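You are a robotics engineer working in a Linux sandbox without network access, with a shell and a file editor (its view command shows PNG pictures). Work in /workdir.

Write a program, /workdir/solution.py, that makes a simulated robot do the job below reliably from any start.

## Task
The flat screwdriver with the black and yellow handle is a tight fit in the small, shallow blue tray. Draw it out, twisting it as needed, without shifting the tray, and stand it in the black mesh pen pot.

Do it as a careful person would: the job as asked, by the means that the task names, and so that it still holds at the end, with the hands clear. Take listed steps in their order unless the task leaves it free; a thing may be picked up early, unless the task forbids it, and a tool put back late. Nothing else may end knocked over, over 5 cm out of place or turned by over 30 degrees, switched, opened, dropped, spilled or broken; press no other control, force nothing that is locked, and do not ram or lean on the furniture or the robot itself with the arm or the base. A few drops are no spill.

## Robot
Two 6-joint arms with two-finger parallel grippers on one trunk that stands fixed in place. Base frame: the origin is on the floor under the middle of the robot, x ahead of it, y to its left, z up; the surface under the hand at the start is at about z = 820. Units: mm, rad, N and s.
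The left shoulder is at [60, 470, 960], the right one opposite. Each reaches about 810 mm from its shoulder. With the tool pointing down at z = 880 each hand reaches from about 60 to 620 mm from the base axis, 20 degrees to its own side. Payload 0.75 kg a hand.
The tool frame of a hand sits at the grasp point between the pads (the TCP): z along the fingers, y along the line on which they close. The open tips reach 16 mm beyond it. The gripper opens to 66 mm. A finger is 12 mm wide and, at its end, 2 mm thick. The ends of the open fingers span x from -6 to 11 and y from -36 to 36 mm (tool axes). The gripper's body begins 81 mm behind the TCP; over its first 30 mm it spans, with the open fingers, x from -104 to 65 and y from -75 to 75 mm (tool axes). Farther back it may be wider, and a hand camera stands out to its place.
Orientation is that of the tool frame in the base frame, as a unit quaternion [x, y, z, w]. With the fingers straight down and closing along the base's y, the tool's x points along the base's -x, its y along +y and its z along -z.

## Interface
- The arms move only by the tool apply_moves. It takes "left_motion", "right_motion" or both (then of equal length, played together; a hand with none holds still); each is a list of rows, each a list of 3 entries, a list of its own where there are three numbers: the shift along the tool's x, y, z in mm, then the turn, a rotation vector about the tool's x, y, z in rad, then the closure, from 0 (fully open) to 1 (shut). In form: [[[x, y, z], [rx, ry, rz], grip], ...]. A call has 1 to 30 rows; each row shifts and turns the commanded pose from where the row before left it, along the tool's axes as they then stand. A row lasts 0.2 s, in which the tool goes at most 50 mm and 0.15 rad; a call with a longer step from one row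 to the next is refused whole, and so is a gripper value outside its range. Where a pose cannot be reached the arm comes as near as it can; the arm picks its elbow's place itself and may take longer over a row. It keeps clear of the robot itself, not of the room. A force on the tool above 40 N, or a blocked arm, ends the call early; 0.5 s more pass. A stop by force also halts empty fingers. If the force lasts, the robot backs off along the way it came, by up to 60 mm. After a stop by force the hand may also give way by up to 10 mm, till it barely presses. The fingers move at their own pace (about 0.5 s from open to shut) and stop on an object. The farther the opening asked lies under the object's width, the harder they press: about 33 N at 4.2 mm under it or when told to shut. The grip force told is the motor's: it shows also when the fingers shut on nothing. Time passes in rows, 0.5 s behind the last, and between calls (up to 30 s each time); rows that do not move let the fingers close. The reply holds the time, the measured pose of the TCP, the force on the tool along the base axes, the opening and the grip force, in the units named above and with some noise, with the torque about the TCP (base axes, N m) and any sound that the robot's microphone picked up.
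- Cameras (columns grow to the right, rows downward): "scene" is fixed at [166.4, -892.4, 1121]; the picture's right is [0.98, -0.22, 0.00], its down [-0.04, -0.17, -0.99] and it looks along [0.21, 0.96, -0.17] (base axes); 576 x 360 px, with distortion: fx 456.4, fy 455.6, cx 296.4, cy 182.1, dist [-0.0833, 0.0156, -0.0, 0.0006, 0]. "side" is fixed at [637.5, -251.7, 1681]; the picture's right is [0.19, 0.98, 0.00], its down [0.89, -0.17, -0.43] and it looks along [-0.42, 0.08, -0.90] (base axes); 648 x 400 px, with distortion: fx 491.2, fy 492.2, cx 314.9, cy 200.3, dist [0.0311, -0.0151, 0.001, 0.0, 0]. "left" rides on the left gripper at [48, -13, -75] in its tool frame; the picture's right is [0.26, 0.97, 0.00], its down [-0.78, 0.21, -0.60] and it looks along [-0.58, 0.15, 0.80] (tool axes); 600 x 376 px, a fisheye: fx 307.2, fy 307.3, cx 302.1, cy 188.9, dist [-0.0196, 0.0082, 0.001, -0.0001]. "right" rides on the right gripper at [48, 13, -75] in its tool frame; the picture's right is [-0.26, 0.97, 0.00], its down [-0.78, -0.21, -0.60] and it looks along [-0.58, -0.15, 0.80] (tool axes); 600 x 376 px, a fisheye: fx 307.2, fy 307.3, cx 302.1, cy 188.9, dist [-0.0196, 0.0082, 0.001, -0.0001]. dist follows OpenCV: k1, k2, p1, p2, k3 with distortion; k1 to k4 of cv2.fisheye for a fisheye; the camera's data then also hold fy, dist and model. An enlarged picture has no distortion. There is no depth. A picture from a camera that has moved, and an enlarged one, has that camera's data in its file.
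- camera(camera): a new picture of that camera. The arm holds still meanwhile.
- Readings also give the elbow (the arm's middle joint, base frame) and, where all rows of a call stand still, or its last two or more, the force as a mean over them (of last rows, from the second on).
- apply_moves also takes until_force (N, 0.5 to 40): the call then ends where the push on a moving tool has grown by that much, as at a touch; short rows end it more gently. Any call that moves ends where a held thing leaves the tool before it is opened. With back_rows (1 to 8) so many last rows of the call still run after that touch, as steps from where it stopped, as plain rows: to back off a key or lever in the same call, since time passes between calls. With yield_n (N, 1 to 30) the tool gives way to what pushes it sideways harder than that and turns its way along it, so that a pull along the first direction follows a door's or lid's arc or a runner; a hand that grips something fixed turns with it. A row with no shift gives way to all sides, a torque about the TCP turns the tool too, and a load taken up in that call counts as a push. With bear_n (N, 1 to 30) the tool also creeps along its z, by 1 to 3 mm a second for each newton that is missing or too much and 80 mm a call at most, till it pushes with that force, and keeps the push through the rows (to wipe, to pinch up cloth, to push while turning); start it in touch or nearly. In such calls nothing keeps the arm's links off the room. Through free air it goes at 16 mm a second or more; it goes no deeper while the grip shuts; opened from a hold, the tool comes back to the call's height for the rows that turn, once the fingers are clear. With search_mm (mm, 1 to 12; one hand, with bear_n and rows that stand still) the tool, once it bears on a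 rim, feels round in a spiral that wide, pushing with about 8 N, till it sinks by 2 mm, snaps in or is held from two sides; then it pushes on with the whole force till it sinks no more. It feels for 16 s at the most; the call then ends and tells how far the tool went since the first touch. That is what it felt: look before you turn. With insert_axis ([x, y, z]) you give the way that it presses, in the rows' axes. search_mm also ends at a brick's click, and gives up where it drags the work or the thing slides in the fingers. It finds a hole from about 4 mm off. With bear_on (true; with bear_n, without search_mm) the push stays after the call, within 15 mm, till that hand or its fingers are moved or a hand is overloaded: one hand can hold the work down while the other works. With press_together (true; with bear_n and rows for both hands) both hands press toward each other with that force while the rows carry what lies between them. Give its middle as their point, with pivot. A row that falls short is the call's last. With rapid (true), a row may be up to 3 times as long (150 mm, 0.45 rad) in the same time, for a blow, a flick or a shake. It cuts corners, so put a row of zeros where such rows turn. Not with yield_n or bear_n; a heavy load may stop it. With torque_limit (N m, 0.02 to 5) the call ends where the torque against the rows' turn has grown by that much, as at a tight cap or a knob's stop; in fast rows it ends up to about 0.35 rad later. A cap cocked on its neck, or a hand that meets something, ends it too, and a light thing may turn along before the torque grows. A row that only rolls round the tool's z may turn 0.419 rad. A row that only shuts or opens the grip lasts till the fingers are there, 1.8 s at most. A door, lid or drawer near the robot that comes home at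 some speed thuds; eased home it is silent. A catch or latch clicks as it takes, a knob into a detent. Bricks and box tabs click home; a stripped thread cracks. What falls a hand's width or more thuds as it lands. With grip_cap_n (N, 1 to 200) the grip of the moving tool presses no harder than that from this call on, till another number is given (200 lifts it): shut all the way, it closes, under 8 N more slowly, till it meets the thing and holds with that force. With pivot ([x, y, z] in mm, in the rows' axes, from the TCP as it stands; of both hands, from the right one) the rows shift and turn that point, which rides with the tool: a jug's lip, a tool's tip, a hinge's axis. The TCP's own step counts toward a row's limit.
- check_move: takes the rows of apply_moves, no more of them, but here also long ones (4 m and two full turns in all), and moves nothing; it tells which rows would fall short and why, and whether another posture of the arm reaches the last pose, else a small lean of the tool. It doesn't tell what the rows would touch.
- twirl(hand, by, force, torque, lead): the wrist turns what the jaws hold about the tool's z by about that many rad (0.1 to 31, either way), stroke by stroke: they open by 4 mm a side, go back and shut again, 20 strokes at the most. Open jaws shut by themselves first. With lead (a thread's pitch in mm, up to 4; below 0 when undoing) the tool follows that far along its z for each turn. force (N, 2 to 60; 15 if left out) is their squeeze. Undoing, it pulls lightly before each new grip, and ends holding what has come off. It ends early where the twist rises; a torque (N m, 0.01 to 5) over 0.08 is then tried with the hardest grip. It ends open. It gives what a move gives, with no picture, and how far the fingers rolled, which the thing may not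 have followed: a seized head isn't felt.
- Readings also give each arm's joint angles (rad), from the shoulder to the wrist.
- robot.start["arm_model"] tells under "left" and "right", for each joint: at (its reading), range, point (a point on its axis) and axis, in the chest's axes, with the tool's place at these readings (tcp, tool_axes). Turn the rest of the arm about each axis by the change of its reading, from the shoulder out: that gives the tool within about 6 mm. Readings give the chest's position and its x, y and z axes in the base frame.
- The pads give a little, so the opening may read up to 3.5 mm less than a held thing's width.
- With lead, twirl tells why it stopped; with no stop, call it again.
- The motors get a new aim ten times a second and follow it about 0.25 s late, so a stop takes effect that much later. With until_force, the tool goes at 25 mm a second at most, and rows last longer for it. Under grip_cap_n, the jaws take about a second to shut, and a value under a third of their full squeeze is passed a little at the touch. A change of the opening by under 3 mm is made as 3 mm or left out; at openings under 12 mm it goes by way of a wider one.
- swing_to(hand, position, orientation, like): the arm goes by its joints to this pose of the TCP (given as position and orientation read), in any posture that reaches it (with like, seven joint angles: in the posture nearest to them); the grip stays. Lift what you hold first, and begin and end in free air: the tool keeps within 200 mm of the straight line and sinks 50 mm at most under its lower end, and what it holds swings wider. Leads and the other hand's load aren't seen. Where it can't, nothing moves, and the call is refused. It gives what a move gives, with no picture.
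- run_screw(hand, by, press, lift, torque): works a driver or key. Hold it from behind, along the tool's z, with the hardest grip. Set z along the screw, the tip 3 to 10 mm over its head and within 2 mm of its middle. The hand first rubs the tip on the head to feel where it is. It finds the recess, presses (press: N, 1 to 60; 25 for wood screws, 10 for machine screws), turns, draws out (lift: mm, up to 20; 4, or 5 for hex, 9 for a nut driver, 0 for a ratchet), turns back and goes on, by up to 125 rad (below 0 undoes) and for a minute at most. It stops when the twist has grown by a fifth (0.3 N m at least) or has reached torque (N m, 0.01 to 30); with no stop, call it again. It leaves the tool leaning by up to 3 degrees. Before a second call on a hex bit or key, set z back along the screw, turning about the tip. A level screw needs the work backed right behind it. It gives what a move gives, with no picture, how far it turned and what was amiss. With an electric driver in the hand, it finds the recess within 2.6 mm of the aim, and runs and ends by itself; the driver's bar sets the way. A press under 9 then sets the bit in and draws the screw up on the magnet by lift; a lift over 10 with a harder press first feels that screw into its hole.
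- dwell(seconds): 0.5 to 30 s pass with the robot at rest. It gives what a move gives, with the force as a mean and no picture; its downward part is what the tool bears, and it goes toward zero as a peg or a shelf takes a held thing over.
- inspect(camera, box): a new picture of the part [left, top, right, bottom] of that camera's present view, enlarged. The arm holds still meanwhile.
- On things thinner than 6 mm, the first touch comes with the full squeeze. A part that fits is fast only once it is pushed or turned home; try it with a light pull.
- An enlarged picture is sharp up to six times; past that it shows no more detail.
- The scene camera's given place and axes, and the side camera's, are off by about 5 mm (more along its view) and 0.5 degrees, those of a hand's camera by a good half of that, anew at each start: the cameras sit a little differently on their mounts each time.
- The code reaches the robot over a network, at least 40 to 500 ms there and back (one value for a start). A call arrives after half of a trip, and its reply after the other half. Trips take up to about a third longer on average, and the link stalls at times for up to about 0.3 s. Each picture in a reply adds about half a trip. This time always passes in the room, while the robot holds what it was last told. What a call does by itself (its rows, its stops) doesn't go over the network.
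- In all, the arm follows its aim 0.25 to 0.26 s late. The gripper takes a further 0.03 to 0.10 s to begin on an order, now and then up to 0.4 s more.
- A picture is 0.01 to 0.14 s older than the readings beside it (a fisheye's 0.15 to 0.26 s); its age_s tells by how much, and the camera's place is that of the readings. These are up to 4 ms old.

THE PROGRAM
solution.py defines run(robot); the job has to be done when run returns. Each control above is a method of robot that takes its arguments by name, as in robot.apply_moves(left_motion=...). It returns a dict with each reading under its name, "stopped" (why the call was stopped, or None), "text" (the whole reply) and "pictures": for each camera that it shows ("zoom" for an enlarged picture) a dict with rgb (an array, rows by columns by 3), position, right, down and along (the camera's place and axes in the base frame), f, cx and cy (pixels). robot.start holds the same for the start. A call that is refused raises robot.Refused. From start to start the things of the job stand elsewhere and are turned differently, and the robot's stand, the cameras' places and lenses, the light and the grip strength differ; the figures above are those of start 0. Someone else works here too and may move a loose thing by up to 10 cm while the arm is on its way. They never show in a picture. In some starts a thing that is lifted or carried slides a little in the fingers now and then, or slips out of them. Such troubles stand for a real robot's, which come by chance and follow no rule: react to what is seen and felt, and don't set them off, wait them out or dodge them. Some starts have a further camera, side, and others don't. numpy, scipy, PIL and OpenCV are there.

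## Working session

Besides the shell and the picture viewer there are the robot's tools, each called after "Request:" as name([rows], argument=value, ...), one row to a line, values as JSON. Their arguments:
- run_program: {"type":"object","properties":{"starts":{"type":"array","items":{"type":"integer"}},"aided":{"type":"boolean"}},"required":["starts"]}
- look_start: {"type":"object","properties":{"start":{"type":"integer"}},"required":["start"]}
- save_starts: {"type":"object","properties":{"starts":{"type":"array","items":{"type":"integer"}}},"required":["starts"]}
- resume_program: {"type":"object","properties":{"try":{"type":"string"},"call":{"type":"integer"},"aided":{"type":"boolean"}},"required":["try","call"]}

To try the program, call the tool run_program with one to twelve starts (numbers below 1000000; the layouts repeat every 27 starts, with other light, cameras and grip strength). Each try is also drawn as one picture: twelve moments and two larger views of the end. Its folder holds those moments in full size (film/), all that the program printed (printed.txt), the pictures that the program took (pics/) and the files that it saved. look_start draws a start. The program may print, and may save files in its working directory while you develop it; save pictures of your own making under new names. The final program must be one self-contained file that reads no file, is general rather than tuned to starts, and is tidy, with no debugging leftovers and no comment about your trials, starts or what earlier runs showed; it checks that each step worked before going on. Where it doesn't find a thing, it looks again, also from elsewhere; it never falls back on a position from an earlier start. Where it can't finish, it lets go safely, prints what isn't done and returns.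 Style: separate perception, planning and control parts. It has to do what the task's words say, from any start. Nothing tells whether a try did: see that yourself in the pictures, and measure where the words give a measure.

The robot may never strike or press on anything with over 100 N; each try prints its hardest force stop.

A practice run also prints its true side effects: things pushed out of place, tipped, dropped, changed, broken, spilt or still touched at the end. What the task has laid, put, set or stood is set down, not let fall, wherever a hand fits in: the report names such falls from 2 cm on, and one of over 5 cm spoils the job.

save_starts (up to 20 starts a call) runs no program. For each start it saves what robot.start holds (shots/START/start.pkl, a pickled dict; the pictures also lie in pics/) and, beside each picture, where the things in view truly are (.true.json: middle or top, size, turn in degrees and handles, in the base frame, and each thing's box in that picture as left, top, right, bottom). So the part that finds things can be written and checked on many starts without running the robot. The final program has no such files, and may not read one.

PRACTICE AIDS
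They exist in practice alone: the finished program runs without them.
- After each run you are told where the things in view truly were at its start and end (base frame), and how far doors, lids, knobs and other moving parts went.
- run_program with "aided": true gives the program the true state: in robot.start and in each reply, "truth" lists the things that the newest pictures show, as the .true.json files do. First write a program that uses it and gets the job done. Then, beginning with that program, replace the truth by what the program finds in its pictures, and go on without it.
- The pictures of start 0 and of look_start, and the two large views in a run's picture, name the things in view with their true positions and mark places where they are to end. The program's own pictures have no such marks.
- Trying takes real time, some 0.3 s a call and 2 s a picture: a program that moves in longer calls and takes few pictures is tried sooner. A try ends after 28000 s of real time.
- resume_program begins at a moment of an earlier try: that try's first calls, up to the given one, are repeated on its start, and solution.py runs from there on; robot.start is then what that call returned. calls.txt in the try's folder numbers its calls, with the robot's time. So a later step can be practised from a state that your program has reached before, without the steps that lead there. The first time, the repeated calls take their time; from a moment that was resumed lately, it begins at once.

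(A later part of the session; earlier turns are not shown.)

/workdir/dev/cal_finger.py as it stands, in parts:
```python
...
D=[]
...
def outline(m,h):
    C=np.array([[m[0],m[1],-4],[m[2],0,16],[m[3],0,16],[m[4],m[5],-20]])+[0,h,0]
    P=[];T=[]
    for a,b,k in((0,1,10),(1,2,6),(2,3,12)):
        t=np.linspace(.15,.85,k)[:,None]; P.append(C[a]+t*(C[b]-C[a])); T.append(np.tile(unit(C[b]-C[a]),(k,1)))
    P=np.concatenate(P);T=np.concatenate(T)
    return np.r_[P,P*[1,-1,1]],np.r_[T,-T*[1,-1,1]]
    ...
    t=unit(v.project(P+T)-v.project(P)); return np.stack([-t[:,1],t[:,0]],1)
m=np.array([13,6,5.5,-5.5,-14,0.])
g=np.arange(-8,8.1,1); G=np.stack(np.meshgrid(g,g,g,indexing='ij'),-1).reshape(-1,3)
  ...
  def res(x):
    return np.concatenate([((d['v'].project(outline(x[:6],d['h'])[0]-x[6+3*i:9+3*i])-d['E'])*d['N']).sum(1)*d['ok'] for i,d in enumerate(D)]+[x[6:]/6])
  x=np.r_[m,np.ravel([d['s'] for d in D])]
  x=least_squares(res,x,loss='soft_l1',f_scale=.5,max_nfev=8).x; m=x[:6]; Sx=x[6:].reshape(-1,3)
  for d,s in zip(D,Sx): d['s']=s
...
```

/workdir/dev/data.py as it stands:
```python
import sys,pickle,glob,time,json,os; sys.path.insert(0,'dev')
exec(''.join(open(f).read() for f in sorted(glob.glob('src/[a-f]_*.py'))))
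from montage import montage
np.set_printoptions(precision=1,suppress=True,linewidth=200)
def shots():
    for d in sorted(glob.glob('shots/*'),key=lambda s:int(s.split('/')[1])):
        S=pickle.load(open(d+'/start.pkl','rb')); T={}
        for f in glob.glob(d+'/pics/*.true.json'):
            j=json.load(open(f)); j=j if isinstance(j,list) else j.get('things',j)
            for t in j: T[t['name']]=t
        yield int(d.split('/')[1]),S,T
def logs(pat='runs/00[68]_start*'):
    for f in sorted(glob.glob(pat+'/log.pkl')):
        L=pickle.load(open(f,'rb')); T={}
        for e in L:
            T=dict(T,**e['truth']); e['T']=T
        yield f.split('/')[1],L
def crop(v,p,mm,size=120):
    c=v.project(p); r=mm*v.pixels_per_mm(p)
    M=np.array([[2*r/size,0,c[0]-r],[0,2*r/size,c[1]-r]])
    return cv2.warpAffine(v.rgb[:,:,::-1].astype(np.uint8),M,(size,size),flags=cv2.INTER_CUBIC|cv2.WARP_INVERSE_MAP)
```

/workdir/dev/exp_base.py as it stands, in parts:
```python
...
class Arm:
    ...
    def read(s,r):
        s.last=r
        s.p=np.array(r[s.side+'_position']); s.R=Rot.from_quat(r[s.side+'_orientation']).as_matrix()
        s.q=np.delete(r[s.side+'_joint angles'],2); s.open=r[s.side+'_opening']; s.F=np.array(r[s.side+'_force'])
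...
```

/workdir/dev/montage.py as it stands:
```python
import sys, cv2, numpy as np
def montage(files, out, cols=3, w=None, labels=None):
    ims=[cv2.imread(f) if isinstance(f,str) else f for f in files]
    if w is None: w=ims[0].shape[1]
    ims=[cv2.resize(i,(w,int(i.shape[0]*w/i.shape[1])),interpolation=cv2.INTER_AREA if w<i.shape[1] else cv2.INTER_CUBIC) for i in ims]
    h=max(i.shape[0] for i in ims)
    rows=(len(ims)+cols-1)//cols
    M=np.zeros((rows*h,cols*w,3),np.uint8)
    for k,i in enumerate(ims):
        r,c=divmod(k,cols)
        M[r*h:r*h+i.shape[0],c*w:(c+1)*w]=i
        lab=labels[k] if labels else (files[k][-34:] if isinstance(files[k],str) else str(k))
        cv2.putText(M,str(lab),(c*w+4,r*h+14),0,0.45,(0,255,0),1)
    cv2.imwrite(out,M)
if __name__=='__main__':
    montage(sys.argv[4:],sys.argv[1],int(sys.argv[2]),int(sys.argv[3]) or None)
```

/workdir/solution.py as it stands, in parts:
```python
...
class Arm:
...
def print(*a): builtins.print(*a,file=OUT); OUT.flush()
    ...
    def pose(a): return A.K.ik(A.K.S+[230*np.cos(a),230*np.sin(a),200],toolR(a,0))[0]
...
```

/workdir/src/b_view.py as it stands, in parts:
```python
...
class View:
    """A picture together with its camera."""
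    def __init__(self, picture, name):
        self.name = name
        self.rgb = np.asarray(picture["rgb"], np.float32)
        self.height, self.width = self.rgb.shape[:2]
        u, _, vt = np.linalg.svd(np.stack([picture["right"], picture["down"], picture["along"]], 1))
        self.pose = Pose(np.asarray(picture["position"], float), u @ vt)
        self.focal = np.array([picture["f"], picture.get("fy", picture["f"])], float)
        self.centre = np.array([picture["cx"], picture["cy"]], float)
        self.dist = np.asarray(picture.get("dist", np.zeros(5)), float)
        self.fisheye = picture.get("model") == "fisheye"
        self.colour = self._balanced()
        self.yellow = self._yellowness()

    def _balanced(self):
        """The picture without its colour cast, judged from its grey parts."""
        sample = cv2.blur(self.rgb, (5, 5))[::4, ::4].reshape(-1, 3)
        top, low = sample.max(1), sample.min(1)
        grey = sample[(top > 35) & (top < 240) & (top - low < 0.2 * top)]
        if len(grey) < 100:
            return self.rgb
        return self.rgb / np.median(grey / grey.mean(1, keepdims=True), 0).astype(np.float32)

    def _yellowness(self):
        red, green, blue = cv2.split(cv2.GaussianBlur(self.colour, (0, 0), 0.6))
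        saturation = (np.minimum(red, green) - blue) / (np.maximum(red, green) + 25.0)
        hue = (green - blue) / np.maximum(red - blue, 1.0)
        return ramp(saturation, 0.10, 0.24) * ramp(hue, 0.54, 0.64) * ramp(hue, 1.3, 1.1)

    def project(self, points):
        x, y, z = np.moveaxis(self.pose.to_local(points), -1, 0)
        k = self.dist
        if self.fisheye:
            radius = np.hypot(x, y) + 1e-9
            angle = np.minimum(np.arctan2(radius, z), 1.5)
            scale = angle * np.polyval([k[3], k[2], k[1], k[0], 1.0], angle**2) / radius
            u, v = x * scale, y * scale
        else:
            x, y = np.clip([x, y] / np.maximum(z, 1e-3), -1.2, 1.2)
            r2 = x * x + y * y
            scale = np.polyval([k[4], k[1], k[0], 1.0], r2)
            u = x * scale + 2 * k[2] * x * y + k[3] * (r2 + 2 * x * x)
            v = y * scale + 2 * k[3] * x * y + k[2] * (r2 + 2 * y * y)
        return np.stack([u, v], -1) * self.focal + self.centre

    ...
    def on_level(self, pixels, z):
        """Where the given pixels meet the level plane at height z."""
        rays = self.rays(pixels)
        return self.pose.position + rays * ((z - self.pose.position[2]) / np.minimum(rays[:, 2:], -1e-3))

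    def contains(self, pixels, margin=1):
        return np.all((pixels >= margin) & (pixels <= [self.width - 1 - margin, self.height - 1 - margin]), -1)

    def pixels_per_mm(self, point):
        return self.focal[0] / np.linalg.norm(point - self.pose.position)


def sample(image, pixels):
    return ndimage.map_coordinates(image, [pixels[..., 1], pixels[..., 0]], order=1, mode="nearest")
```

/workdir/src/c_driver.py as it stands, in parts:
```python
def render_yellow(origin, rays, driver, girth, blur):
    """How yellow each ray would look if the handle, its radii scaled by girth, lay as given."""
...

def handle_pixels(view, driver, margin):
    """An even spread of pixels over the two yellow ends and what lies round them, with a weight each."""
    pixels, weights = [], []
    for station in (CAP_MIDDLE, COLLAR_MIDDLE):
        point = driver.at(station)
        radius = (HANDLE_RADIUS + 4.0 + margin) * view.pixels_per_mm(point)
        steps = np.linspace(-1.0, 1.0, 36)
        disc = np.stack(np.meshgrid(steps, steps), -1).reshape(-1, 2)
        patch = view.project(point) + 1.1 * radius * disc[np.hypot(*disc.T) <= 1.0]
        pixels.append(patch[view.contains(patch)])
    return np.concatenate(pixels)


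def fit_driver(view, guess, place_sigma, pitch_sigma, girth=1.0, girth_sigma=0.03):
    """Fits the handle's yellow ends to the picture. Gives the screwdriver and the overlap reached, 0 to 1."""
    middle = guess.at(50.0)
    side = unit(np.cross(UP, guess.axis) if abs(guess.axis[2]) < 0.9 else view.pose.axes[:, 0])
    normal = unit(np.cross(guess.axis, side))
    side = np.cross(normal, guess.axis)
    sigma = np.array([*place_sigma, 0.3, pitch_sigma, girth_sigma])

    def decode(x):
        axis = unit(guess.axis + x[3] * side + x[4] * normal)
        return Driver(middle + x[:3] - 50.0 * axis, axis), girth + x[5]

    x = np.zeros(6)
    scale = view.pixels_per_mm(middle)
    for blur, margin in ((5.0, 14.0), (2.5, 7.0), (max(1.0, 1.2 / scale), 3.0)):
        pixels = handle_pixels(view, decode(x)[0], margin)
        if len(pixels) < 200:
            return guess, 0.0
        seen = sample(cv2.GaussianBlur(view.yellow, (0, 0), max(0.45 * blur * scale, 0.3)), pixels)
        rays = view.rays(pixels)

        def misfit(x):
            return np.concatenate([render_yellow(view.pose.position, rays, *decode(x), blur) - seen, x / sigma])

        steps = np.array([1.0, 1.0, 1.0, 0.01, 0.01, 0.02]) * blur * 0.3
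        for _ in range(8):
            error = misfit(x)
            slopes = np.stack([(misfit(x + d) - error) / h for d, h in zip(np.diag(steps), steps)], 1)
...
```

View /workdir/dev/m1.png

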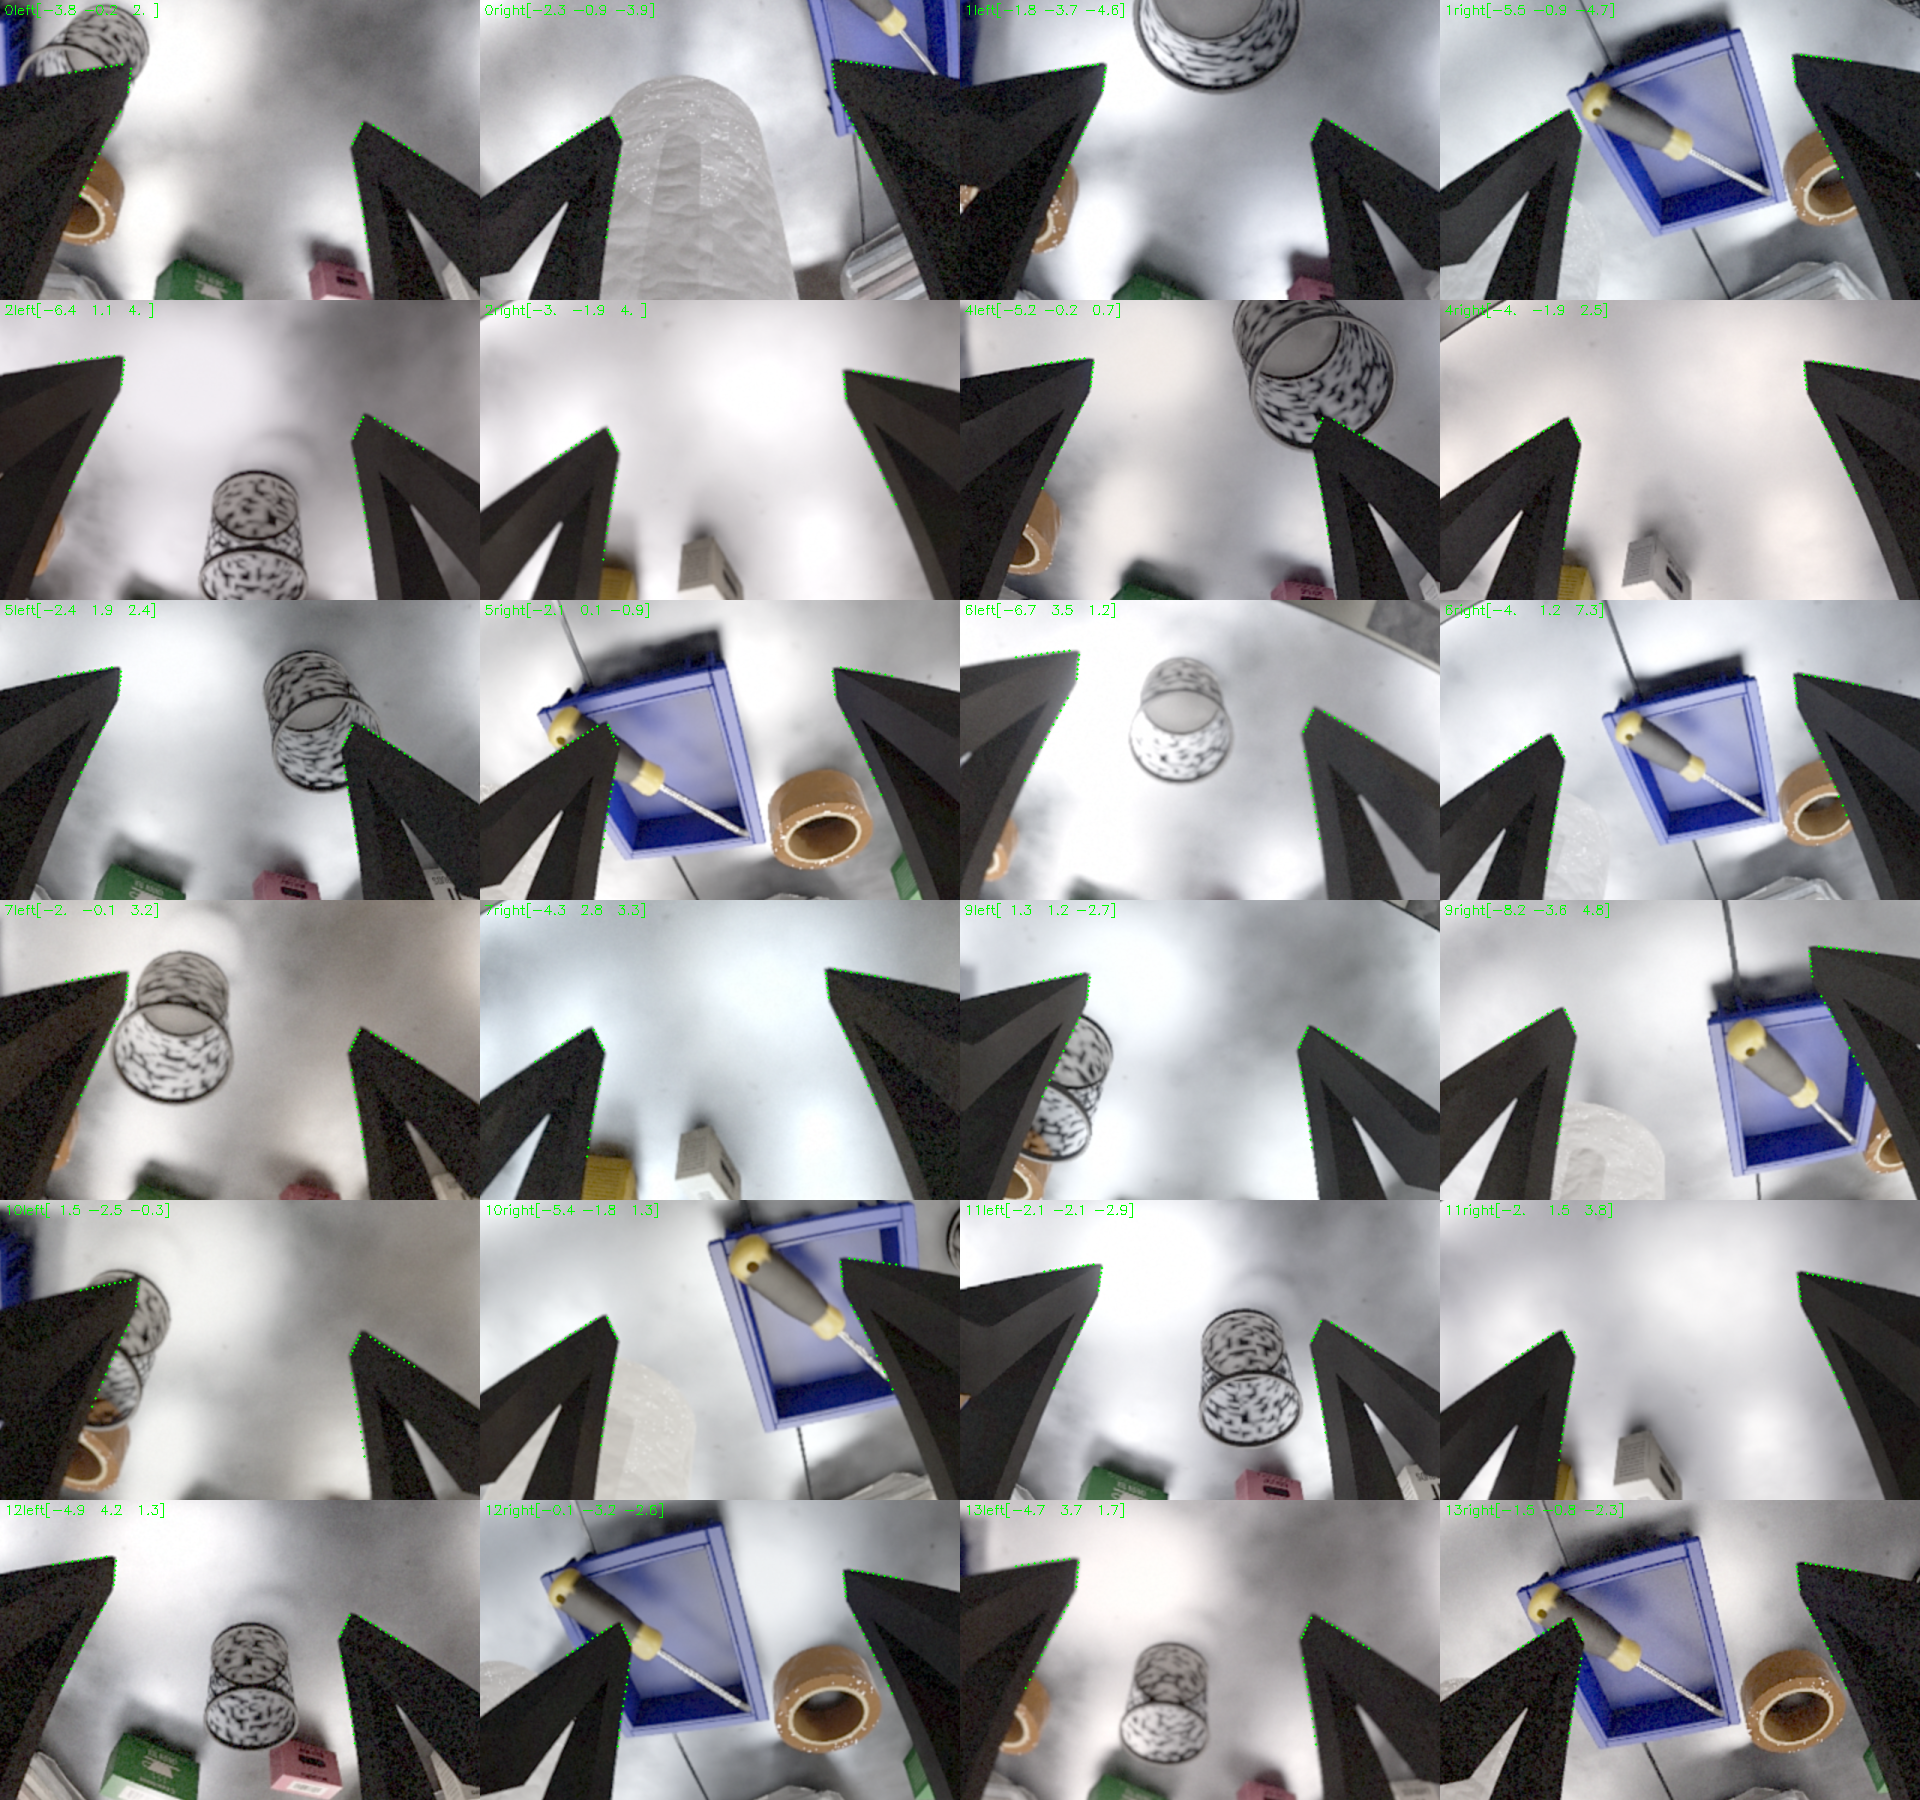

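```bash
cd /workdir && python3 - <<'E'
s=open('dev/cal_finger.py').read()
s=s.replace("[m[2],0,16],[m[3],0,16]","[m[2],m[6],m[8]],[m[3],m[7],m[9]]").replace("m=np.array([13,6,5.5,-5.5,-14,0.])","m=np.array([11.7,12.6,9,-1.3,-13.5,3.1,0,0,15.4,15.4])")
s=s.replace("x[:6]","x[:10]").replace("x[6+3*i:9+3*i]","x[10+3*i:13+3*i]").replace("[x[6:]/6]","[x[10:]/6,x[10:].reshape(-1,2,3).mean(0).ravel()*8,(x[6:10]-[0,0,16,16])/.5]").replace("x[6:].reshape(-1,3)","x[10:].reshape(-1,3)")
s=s.replace("ims=[]","print([(d['n'],d['s'].round(1).tolist()) for d in D[:36]])\nims=[]")
open('dev/cal_finger.py','w').write(s)
E
time python3 dev/cal_finger.py
```

```text
[  48.2  -12.7  -75.1  256.1  966.6   -0.4 -775.9  205.4 -596.5 -576.5  153.1  802.6] [0.2 0.2 0.1 1.  0.3 1.2 0.9 0.9 1.  1.1 1.1 0.8]
[  48.2   12.9  -74.6 -256.   966.7   -0.1 -775.9 -205.5 -596.4 -576.6 -152.6  802.7] [0.6 0.6 0.1 1.  0.3 1.1 0.7 1.  0.9 0.8 1.1 0.7]
[ 11.7  12.1   8.7  -1.1 -13.4   3.1   0.1  -0.1  15.9  15.3] [-0.3  0.7  0.6] [ 0.2 -0.5 -0.1] [2.5 2.2 3. ] [5.8 6.9 8.5] 0.24831097820204012 [6.2 6.7 6.8 7.1 7.1 7.1]
[ 11.5  12.6   8.4  -1.5 -13.9   3.4   0.4   0.2  16.3  15.6] [-0.3  0.6  0.1] [ 0.2 -0.4 -0.6] [2.6 2.2 3. ] [5.9 6.8 8.3] 0.24946127902094206 [6.2 6.7 6.8 7.1 7.1 7.1]
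[ 11.4  12.8   8.3  -1.7 -14.1   3.5   0.5   0.3  16.3  15.8] [-0.3  0.6  0.1] [ 0.2 -0.4 -0.7] [2.6 2.2 3. ] [5.9 6.8 8.1] 0.2411986897426584 [6.6 6.7 6.8 6.9 7.1 7.1]
[('0left', [-0.7, -0.3, 1.0]), ('0right', [0.8, -0.7, -5.0]), ('1left', [1.2, -3.9, -5.7]), ('1right', [-2.6, -0.7, -5.7]), ('2left', [-3.4, 0.9, 3.1]), ('2right', [-0.0, -1.7, 3.1]), ('4left', [-2.2, -0.4, -0.2]), ('4right', [-1.0, -1.8, 1.5]), ('5left', [0.6, 1.8, 1.5]), ('5right', [0.9, 0.2, -1.8]), ('6left', [-3.7, 3.4, 0.3]), ('6right', [-0.9, 1.4, 6.3]), ('7left', [1.0, -0.3, 2.2]), ('7right', [-1.4, 2.9, 2.7]), ('9left', [4.4, 1.1, -3.7]), ('9right', [-5.2, -3.6, 3.8]), ('10left', [4.0, -2.8, -1.6]), ('10right', [-2.3, -1.7, 0.3]), ('11left', [1.0, -2.3, -4.3]), ('11right', [1.0, 1.6, 2.8]), ('12left', [-1.9, 4.2, 0.3]), ('12right', [2.9, -3.1, -3.5]), ('13left', [-1.7, 3.6, 0.7]), ('13right', [1.6, -0.7, -3.3]), ('14left', [0.8, 0.5, -2.4]), ('14right', [0.7, 2.6, -3.9]), ('15left', [-0.3, 2.3, 0.2]), ('15right', [1.6, 1.2, -3.8]), ('16left', [-1.4, 3.3, 3.9]), ('16right', [3.4, 1.6, 0.0]), ('17left', [-3.5, 0.5, 1.0]), ('17right', [2.3, -1.9, -3.9]), ('19left', [2.0, 1.2, -0.8]), ('19right', [1.1, 2.8, 0.3]), ('21left', [-5.2, 1.7, 2.9]), ('21right', [-1.2, 1.5, 3.6])]
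real	1m20.358s
user	1m22.698s
sys	0m2.350s
```

```bash
cd /workdir && cat > src/a_common.py <<'E'
"""Takes the black and yellow screwdriver out of the blue tray and stands it, tip down, in the mesh pen pot.

Perception finds the things in the pictures by fitting their shapes, planning chooses hands, poses and
paths from the arms' kinematics, and control moves the arms while it keeps looking through the hand cameras.
Lengths are in mm and angles in rad, in the base frame unless a name says otherwise.
"""
import itertools
from collections import namedtuple
from functools import cached_property

import cv2
import numpy as np
from scipy import ndimage
from scipy.spatial.transform import Rotation

UP = np.array([0.0, 0.0, 1.0])
TABLE_Z = 820.0
WORK_AREA = ((180.0, 780.0), (-480.0, 520.0))

# The screwdriver, by stations along its axis from the butt: a yellow cap, a black grip, a yellow collar, the blade.
DRIVER_LENGTH = 214.0
HANDLE_STATIONS = np.array([0.0, 1.0, 3.0, 6.0, 15.0, 40.0, 56.0, 65.0, 73.0, 87.0, 94.0, 99.0, 102.0, 103.5])
HANDLE_RADII = np.array([9.5, 12.5, 14.2, 15.2, 16.3, 16.4, 15.8, 14.1, 12.4, 11.7, 13.0, 12.7, 10.0, 6.5])
CAP_END, COLLAR_START = 12.7, 77.6
CAP_MIDDLE, GRIP_MIDDLE, COLLAR_MIDDLE = 7.0, 50.0, 91.0
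HANDLE_RADIUS = 16.0

TRAY_HEIGHT, TRAY_RADIUS = 50.0, 128.0
POT_RADIUS, POT_HEIGHT, POT_FLOOR = 40.0, 98.0, 4.0
POT_RING_RADIUS, POT_RING_HEIGHTS = 38.2, (4.0, 94.0)

FULL_OPENING = 66.0
# The corners of a finger's outline as its hand camera sees it (tool axes, y from the pad's face).
FINGER_OUTLINE = np.array([[11.4, 12.8, -4.0], [8.3, 0.5, 16.3], [-1.7, 0.3, 15.8], [-14.1, 3.5, -20.0]])


def unit(v):
    v = np.asarray(v, float)
    return v / np.maximum(np.linalg.norm(v, axis=-1, keepdims=True), 1e-9)


def length(v):
    return np.linalg.norm(v, axis=-1)


def level(v):
    return np.asarray(v, float) * [1.0, 1.0, 0.0]


def at_height(point, z):
    return level(point) + z * UP


def heading(v):
    return float(np.arctan2(v[1], v[0]))


def bearing(angle):
    return np.stack([np.cos(angle), np.sin(angle), np.zeros_like(angle)], -1)


def turn(rotvec):
    return Rotation.from_rotvec(rotvec).as_matrix()


def rotvec_of(matrix):
    return Rotation.from_matrix(matrix).as_rotvec()


def ramp(x, low, high):
    return np.clip((x - low) / (high - low), 0.0, 1.0)


def lattice(*axes):
    return np.stack(np.meshgrid(*axes, indexing="ij"), -1)


class Pose(namedtuple("Pose", "position axes")):
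    """A frame: its origin, and its axes as the columns of a matrix."""

    def to_base(self, points):
        return self.position + np.asarray(points, float) @ self.axes.T

    def to_local(self, points):
        return (np.asarray(points, float) - self.position) @ self.axes

    def shifted(self, offset):
        return Pose(self.position + offset, self.axes)


class Driver(namedtuple("Driver", "butt axis")):
    """The screwdriver: the butt of its handle and the direction from there to its tip."""

    def at(self, station):
        return self.butt + np.multiply.outer(station, self.axis)

    @property
    def middle(self):
        return self.at(GRIP_MIDDLE)

    @property
    def tip(self):
        return self.at(DRIVER_LENGTH)

    def seen_from(self, pose):
        return Driver(pose.to_local(self.butt), self.axis @ pose.axes)

    def carried_by(self, pose):
        return Driver(pose.to_base(self.butt), pose.axes @ self.axis)


E
python3 - <<'E'
s=open('/workdir/src/b_view.py').read()
s=s.replace('''        self.colour = self._balanced()
        self.yellow = self._yellowness()

    def _balanced(self):
''','''
    @cached_property
    def colour(self):
''')
a=s.index('        sample = cv2.blur'); b=s.index('    def project')
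s=s[:a]+'''        patches = cv2.blur(self.rgb, (5, 5))[::4, ::4].reshape(-1, 3)
        top, low = patches.max(1), patches.min(1)
        grey = patches[(top > 35) & (top < 240) & (top - low < 0.2 * top)]
        cast = np.median(grey / grey.mean(1, keepdims=True), 0) if len(grey) >= 100 else np.ones(3)
        return cv2.GaussianBlur(self.rgb / cast.astype(np.float32), (0, 0), 0.6)

    @cached_property
    def shade(self):
        """Log brightness, in which a contrast counts the same in any light."""
        return np.log(self.rgb.mean(2) + 12.0)

    @cached_property
    def yellow(self):
        red, green, blue = cv2.split(self.colour)
        saturation = (np.minimum(red, green) - blue) / (np.maximum(red, green) + 25.0)
        hue = (green - blue) / np.maximum(red - blue, 1.0)
        return ramp(saturation, 0.10, 0.24) * ramp(hue, 0.54, 0.64) * ramp(hue, 1.3, 1.1)

    @cached_property
    def blue(self):
        red, green, blue = cv2.split(self.colour)
        return ramp((blue - np.maximum(red, green)) / (blue + 15.0), 0.15, 0.25)

    @cached_property
    def vivid(self):
        smooth = cv2.GaussianBlur(self.colour, (0, 0), 1.5)
        return ramp((smooth.max(2) - smooth.min(2)) / (smooth.max(2) + 25.0), 0.15, 0.3)

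'''+s[b:]
s=s.replace("return self.focal[0] / np.linalg.norm(point - self.pose.position)","return float(self.focal[0] / length(point - self.pose.position))")
s=s[:s.index('def sample')]+'''def sample(image, pixels, order=1):
    return ndimage.map_coordinates(image, [pixels[..., 1], pixels[..., 0]], order=order, mode="nearest")


def blurred(image, sigma):
    return cv2.GaussianBlur(image, (0, 0), max(sigma, 0.3))


def normals_of(tangents):
    return unit(tangents[..., ::-1] * [-1.0, 1.0])


CAMERA_OFFSETS = lattice(*[np.arange(-9.0, 9.1, 1.0)] * 3).reshape(-1, 3)


def finger_evidence(view, tool, opening):
    """For each of CAMERA_OFFSETS, how well the fingers' outline fits if the camera sits that far off its given place."""
    corners = FINGER_OUTLINE + [0.0, opening / 2, 0.0]
    shares = np.linspace(0.15, 0.85, 8)[:, None]
    points = np.concatenate([a + shares * (b - a) for a, b in zip(corners, corners[1:])])
    tangents = np.repeat(unit(np.diff(corners, axis=0)), len(shares), 0)
    mirror = np.array([1.0, -1.0, 1.0])
    points, tangents = np.concatenate([points, points * mirror]), np.concatenate([tangents, -tangents * mirror])
    outward = 1.5 * normals_of(view.project(tool.to_base(points + tangents)) - view.project(tool.to_base(points)))
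    pixels = view.project(tool.to_base(points - CAMERA_OFFSETS[:, None]))
    light = blurred(view.rgb.mean(2), 1.0) ** 0.6
    return np.tanh((sample(light, pixels + outward) - sample(light, pixels - outward)) / 8.0).mean(1)


def camera_offset(evidence):
    """The hand camera's true place relative to its given one (tool axes); zero where the fingers do not show."""
    weights = np.exp((evidence - evidence.max()) / 0.02 - (length(CAMERA_OFFSETS) / 4.0) ** 2 / 2)
    return weights @ CAMERA_OFFSETS / weights.sum() if evidence.max() > 0.15 else np.zeros(3)


'''
open('/workdir/src/b_view.py','w').write(s)
s=open('/workdir/src/c_driver.py').read()
s=s[:s.index('def handle_pixels')]+'''def handle_pixels(view, driver, margin):
    """An even spread of pixels over the two yellow ends and what lies round them."""
    square = lattice(*[np.linspace(-1.0, 1.0, 36)] * 2).reshape(-1, 2)
    disc = 1.1 * (HANDLE_RADIUS + 4.0 + margin) * square[length(square) <= 1.0]
    ends = driver.at(np.array([CAP_MIDDLE, COLLAR_MIDDLE]))
    pixels = np.concatenate([view.project(end) + disc * view.pixels_per_mm(end) for end in ends])
    return pixels[view.contains(pixels)]


def fit_driver(view, guess, range_sigma=30.0, slant_sigma=0.2):
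    """Fits the handle's yellow ends to the picture. Gives the screwdriver and how well it fits, from 0 to 1.

    The sigmas tell how far the guess is trusted in what one picture shows least: the distance from the
    camera, and the slant toward it."""
    sight = unit(guess.middle - view.pose.position)
    side = unit(np.cross(guess.axis, sight))
    shifts, slants = np.array([side, np.cross(sight, side), sight]), np.array([side, np.cross(side, guess.axis)])
    sigma = np.array([30.0, 30.0, range_sigma, 0.3, slant_sigma, 0.02])

    def decode(x):
        axis = unit(guess.axis + x[3:5] @ slants)
        return Driver(guess.middle + x[:3] @ shifts - GRIP_MIDDLE * axis, axis), 1.0 + x[5]

    x = np.zeros(6)
    scale = view.pixels_per_mm(guess.middle)
    for blur, margin in ((5.0, 14.0), (2.5, 7.0), (max(1.0, 1.2 / scale), 3.0)):
        pixels = handle_pixels(view, decode(x)[0], margin)
        if len(pixels) < 600:
            return guess, 0.0
        seen, rays = sample(blurred(view.yellow, 0.45 * blur * scale), pixels), view.rays(pixels)

        def misfit(x):
            return np.concatenate([render_yellow(view.pose.position, rays, *decode(x), blur) - seen, x / sigma])

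        steps = np.array([1.0, 1.0, 1.0, 0.01, 0.01, 0.02]) * blur * 0.3
        for _ in range(8):
            error = misfit(x)
            slopes = np.stack([(misfit(x + d) - error) / h for d, h in zip(np.diag(steps), steps)], 1)
            change = np.linalg.lstsq(slopes, -error, rcond=None)[0]
            x = x + change / max(1.0, np.abs(change / steps).max() / 8.0)
            if np.abs(change / steps).max() < 0.4:
                break
    driver, girth = decode(x)
    drawn = render_yellow(view.pose.position, rays, driver, girth, blur)
    at_cap = length(pixels - view.project(driver.at(CAP_MIDDLE))) < length(pixels - view.project(driver.at(COLLAR_MIDDLE)))
    overlaps = [np.minimum(drawn, seen)[end].sum() / max(np.maximum(drawn, seen)[end].sum(), 1.0)
                for end in (at_cap, ~at_cap)]
    return driver, float(np.sqrt(np.prod(overlaps)) * black_grip(view, driver))


def black_grip(view, driver):
    """Near 1 where the stretch between the yellow ends is colourless and darker than they are."""
    grip = view.project(driver.at(np.linspace(38.0, 58.0, 7)))
    ends = view.project(driver.at(np.array([CAP_MIDDLE, COLLAR_MIDDLE])))
    red = blurred(view.colour[..., 0], 1.0)
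    darker = ramp(np.median(sample(red, grip)) / (sample(red, ends).max() + 1.0), 1.1, 0.8)
    return darker * ramp(np.median(sample(view.vivid, grip)), 1.0, 0.6)


def yellow_blobs(view, most=10):
    """The middles and areas (pixels) of the yellow patches, largest first."""
    mask = cv2.morphologyEx((view.yellow > 0.5).astype(np.uint8), cv2.MORPH_CLOSE, np.ones((3, 3), np.uint8))
    _, _, stats, middles = cv2.connectedComponentsWithStats(mask)
    blobs = []
    for middle, area in zip(middles[1:], stats[1:, cv2.CC_STAT_AREA]):
        spots = np.concatenate([view.on_level(middle, TABLE_Z + rise) for rise in (HANDLE_RADIUS, 65.0)])
        if area >= 10 and any(in_work_area(spot) and 60 < area / view.pixels_per_mm(spot) ** 2 < 2000 for spot in spots):
            blobs.append((middle, area))
    return [middle for middle, _ in sorted(blobs, key=lambda blob: -blob[1])[:most]]


def in_work_area(point):
    return all(low <= value <= high for value, (low, high) in zip(point, WORK_AREA))


def find_driver(view):
    """Searches the whole picture for the screwdriver, lying on the table or in the tray. Gives it and its fit."""
    spacing = COLLAR_MIDDLE - CAP_MIDDLE
    guesses = []
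    for pair in itertools.permutations(yellow_blobs(view), 2):
        on_blue = blue_around(view, np.mean(pair, 0), 0.6 * length(pair[0] - pair[1]))
        cap, collar = view.on_level(pair, TABLE_Z + (TRAY_HEIGHT + 10.0 if on_blue else HANDLE_RADIUS))
        axis = unit(collar - cap)
        guess = Driver((cap + collar) / 2 - (CAP_MIDDLE + spacing / 2) * axis, axis)
        mismatch = abs(np.log(length(collar - cap) / spacing))
        if mismatch < 0.5 and black_grip(view, guess) > 0.3:
            guesses.append((mismatch, guess))
    guesses.sort(key=lambda entry: entry[0])
    fits = [fit_driver(view, guess, 6.0, 0.05) for _, guess in guesses[:8]]
    return max(fits, key=lambda fit: fit[1], default=(None, 0.0))


def blue_around(view, pixel, radius):
    circle = pixel + radius * bearing(np.linspace(0.0, 2 * np.pi, 24, endpoint=False))[:, :2]
    return sample(view.blue, circle).mean() > 0.25


'''
open('/workdir/src/c_driver.py','w').write(s)
E
cat > dev/t.py <<'E'
exec(open('dev/data.py').read())
R={}
for n,S,T in shots():
    t=T['flat screwdriver']; y=np.radians(t['yaw']); m=np.array(t['centre'])-57*bearing(y); line=f'{n:4d}'
    for c,pic in sorted(S['pictures'].items()):
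        v=View(pic,c); t0=time.time(); d,q=find_driver(v)
        if d is None: line+=f' |{c} none'+' '*22; continue
        e=d.middle-m; line+=f' |{c} q{q:.2f} {length(level(e)):4.0f} z{e[2]:4.0f} yaw{(np.degrees(heading(d.axis)-y)+180)%360-180:5.0f} '
    print(line,flush=True)
E
time python3 dev/t.py
```

```text
   0 |left q0.77   22 z  -7 yaw   -2  |right q0.90   12 z  -7 yaw    4  |scene q0.85   12 z  -2 yaw    1  |side q0.81    6 z -10 yaw    0 
   1 |left none                       |right q0.91    1 z  -6 yaw    4  |scene q0.69   20 z   2 yaw  179  |side q0.85   10 z  -3 yaw    0 
   2 |left none                       |right none                       |scene q0.76    5 z  -6 yaw    1  |side q0.84    3 z  -5 yaw   -1 
   4 |left none                       |right none                       |scene q0.77   15 z  -1 yaw  178  |side q0.80    2 z  -6 yaw   -0 
   5 |left none                       |right q0.90   15 z  -7 yaw   -6  |scene q0.75   10 z  -2 yaw    6  |side q0.80    5 z -10 yaw   -0 
   6 |left none                       |right q0.87    4 z   4 yaw   -1  |scene q0.67    8 z  -0 yaw -176  |side q0.80    5 z -10 yaw   -0 
   7 |left none                       |right none                       |scene q0.78    7 z   0 yaw  179  |side q0.86    2 z  -6 yaw    2 
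   9 |left none                       |right q0.90   12 z   6 yaw   -5  |scene q0.43    9 z  -2 yaw   -0  |side q0.81    2 z  -6 yaw   -0 
  10 |left q0.68    9 z -21 yaw   -7  |right q0.86   10 z   2 yaw    0  |scene q0.73    6 z   3 yaw  178  |side q0.79    5 z  -2 yaw   -0 
  11 |left none                       |right none                       |scene q0.70   14 z  -4 yaw    2  |side q0.77    3 z  -7 yaw    1 
  12 |left none                       |right q0.87   14 z  -8 yaw   -4  |scene q0.74   29 z  -1 yaw    2  |side none                      
  13 |left none                       |right q0.91    7 z  -1 yaw   -4  |scene q0.73    7 z  -1 yaw -179  |side none                      
  14 |left none                       |right q0.86    5 z  -3 yaw   -0  |scene q0.68   11 z   5 yaw  176  |side q0.37    4 z  -2 yaw  175 
  15 |left q0.06  263 z -62 yaw   28  |right q0.88   18 z  -7 yaw   -2  |scene q0.76   15 z  -2 yaw    3  |side q0.81   10 z  -7 yaw   -1 
  16 |left none                       |right q0.85    8 z  -5 yaw    2  |scene q0.89    4 z  -3 yaw    2  |side q0.86    4 z  -7 yaw   -3 
  17 |left none                       |right q0.87   11 z   1 yaw   -2  |scene q0.87   15 z  -1 yaw    1  |side q0.88    5 z  -0 yaw   -2 
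  19 |left none                       |right q0.89   11 z   6 yaw   -1  |scene q0.68    9 z   0 yaw -177  |side q0.82    5 z  -6 yaw   -1 
  21 |left none                       |right none                       |scene q0.77   18 z  -1 yaw  178  |side q0.76    9 z  -8 yaw   -0 
  22 |left none                       |right q0.89   19 z -11 yaw   -7  |scene q0.69   37 z  -0 yaw -170  |side q0.79    8 z  -8 yaw    0 
  23 |left none                       |right q0.86    8 z  -1 yaw   -0  |scene q0.76    9 z  -4 yaw   -0  |side q0.56    2 z -18 yaw    6 
  24 |left q0.81    8 z -15 yaw   -5  |right q0.87    4 z  -2 yaw   -2  |scene q0.72    8 z   3 yaw  178  |side q0.78    4 z -10 yaw   -0 
  25 |left none                       |right q0.87   13 z  -5 yaw   -1  |scene q0.74    4 z   0 yaw  176  |side q0.80    9 z  -2 yaw    0 
  26 |left q0.86    8 z -11 yaw   -2  |right q0.72    9 z  -2 yaw   -5  |scene q0.80   14 z  -3 yaw  180  |side q0.81    5 z  -6 yaw    1 
 100 |left none                       |right q0.83   19 z   4 yaw   -1  |scene q0.71   26 z  -4 yaw    5  |side q0.82    2 z  -8 yaw   -0 
 101 |left none                       |right q0.88   23 z  -4 yaw   -3  |scene q-0.00   14 z  -4 yaw    1  |side q0.81    3 z -10 yaw    0 
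 102 |left none                       |right q0.79    1 z  -0 yaw   -1  |scene q0.70    8 z   2 yaw  176  |side q0.83    0 z  -6 yaw    0 
 103 |left none                       |right none                       |scene q0.76   27 z  -2 yaw  179  |side q0.79    3 z  -9 yaw   -0 
 104 |left none                       |right q0.87    9 z  -3 yaw   -1  |scene q0.71   20 z   1 yaw  174  |side none                      
 105 |left q0.79   10 z -13 yaw   -7  |right none                       |scene q0.86    4 z  -3 yaw    1  |side q0.81    2 z  -8 yaw   -1 
 106 |left none                       |right q0.90   10 z  -1 yaw   -1  |scene q0.71   17 z  -1 yaw    0  |side none                      
 107 |left q0.86    2 z  -5 yaw   -1  |right q0.88    3 z  -1 yaw   -3  |scene q0.71    4 z   3 yaw  176  |side q0.81    6 z  -5 yaw   -0 
 108 |left none                       |right q0.81   14 z  -9 yaw    4  |scene q0.69    5 z   5 yaw  174  |side q0.88    9 z   0 yaw   -1 
 109 |left none                       |right q0.83   11 z   0 yaw    5  |scene q0.72   27 z  -2 yaw -179  |side q0.78    6 z -12 yaw    0 
 112 |left none                       |right q0.90   19 z  -5 yaw    3  |scene q0.76   10 z  -3 yaw -178  |side q0.84    2 z  -1 yaw   -0 
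 113 |left none                       |right none                       |scene q0.77   14 z  -3 yaw   -2  |side q0.80    2 z  -7 yaw    0 
 114 |left none                       |right q0.87    0 z   1 yaw   -1  |scene q0.70    7 z  -4 yaw    5  |side q0.81    4 z  -8 yaw   -0 
 115 |left none                       |right q0.89    7 z  -3 yaw   -1  |scene q0.66    5 z  -2 yaw    9  |side q0.77    1 z -11 yaw   -0 
 117 |left none                       |right q0.88   16 z   3 yaw   -5  |scene q0.70    6 z  -4 yaw    4  |side q0.78    6 z  -7 yaw   -1 
 118 |left none                       |right q0.89   10 z   2 yaw    1  |scene q0.73   16 z   2 yaw  177  |side q0.79    6 z  -7 yaw   -1 
 119 |left none                       |right none                       |scene q0.76    9 z  -4 yaw   -0  |side q0.79    7 z  -8 yaw   -0 
 120 |left none                       |right q0.89    7 z  -7 yaw   -4  |scene q0.69   26 z  -2 yaw    4  |side q0.81    5 z  -8 yaw    0 
 121 |left none                       |right q0.90    9 z  -2 yaw   -3  |scene q0.75   11 z  -1 yaw  179  |side q0.62    6 z -14 yaw    5 
real	0m41.414s
user	1m19.174s
sys	0m0.388s
```

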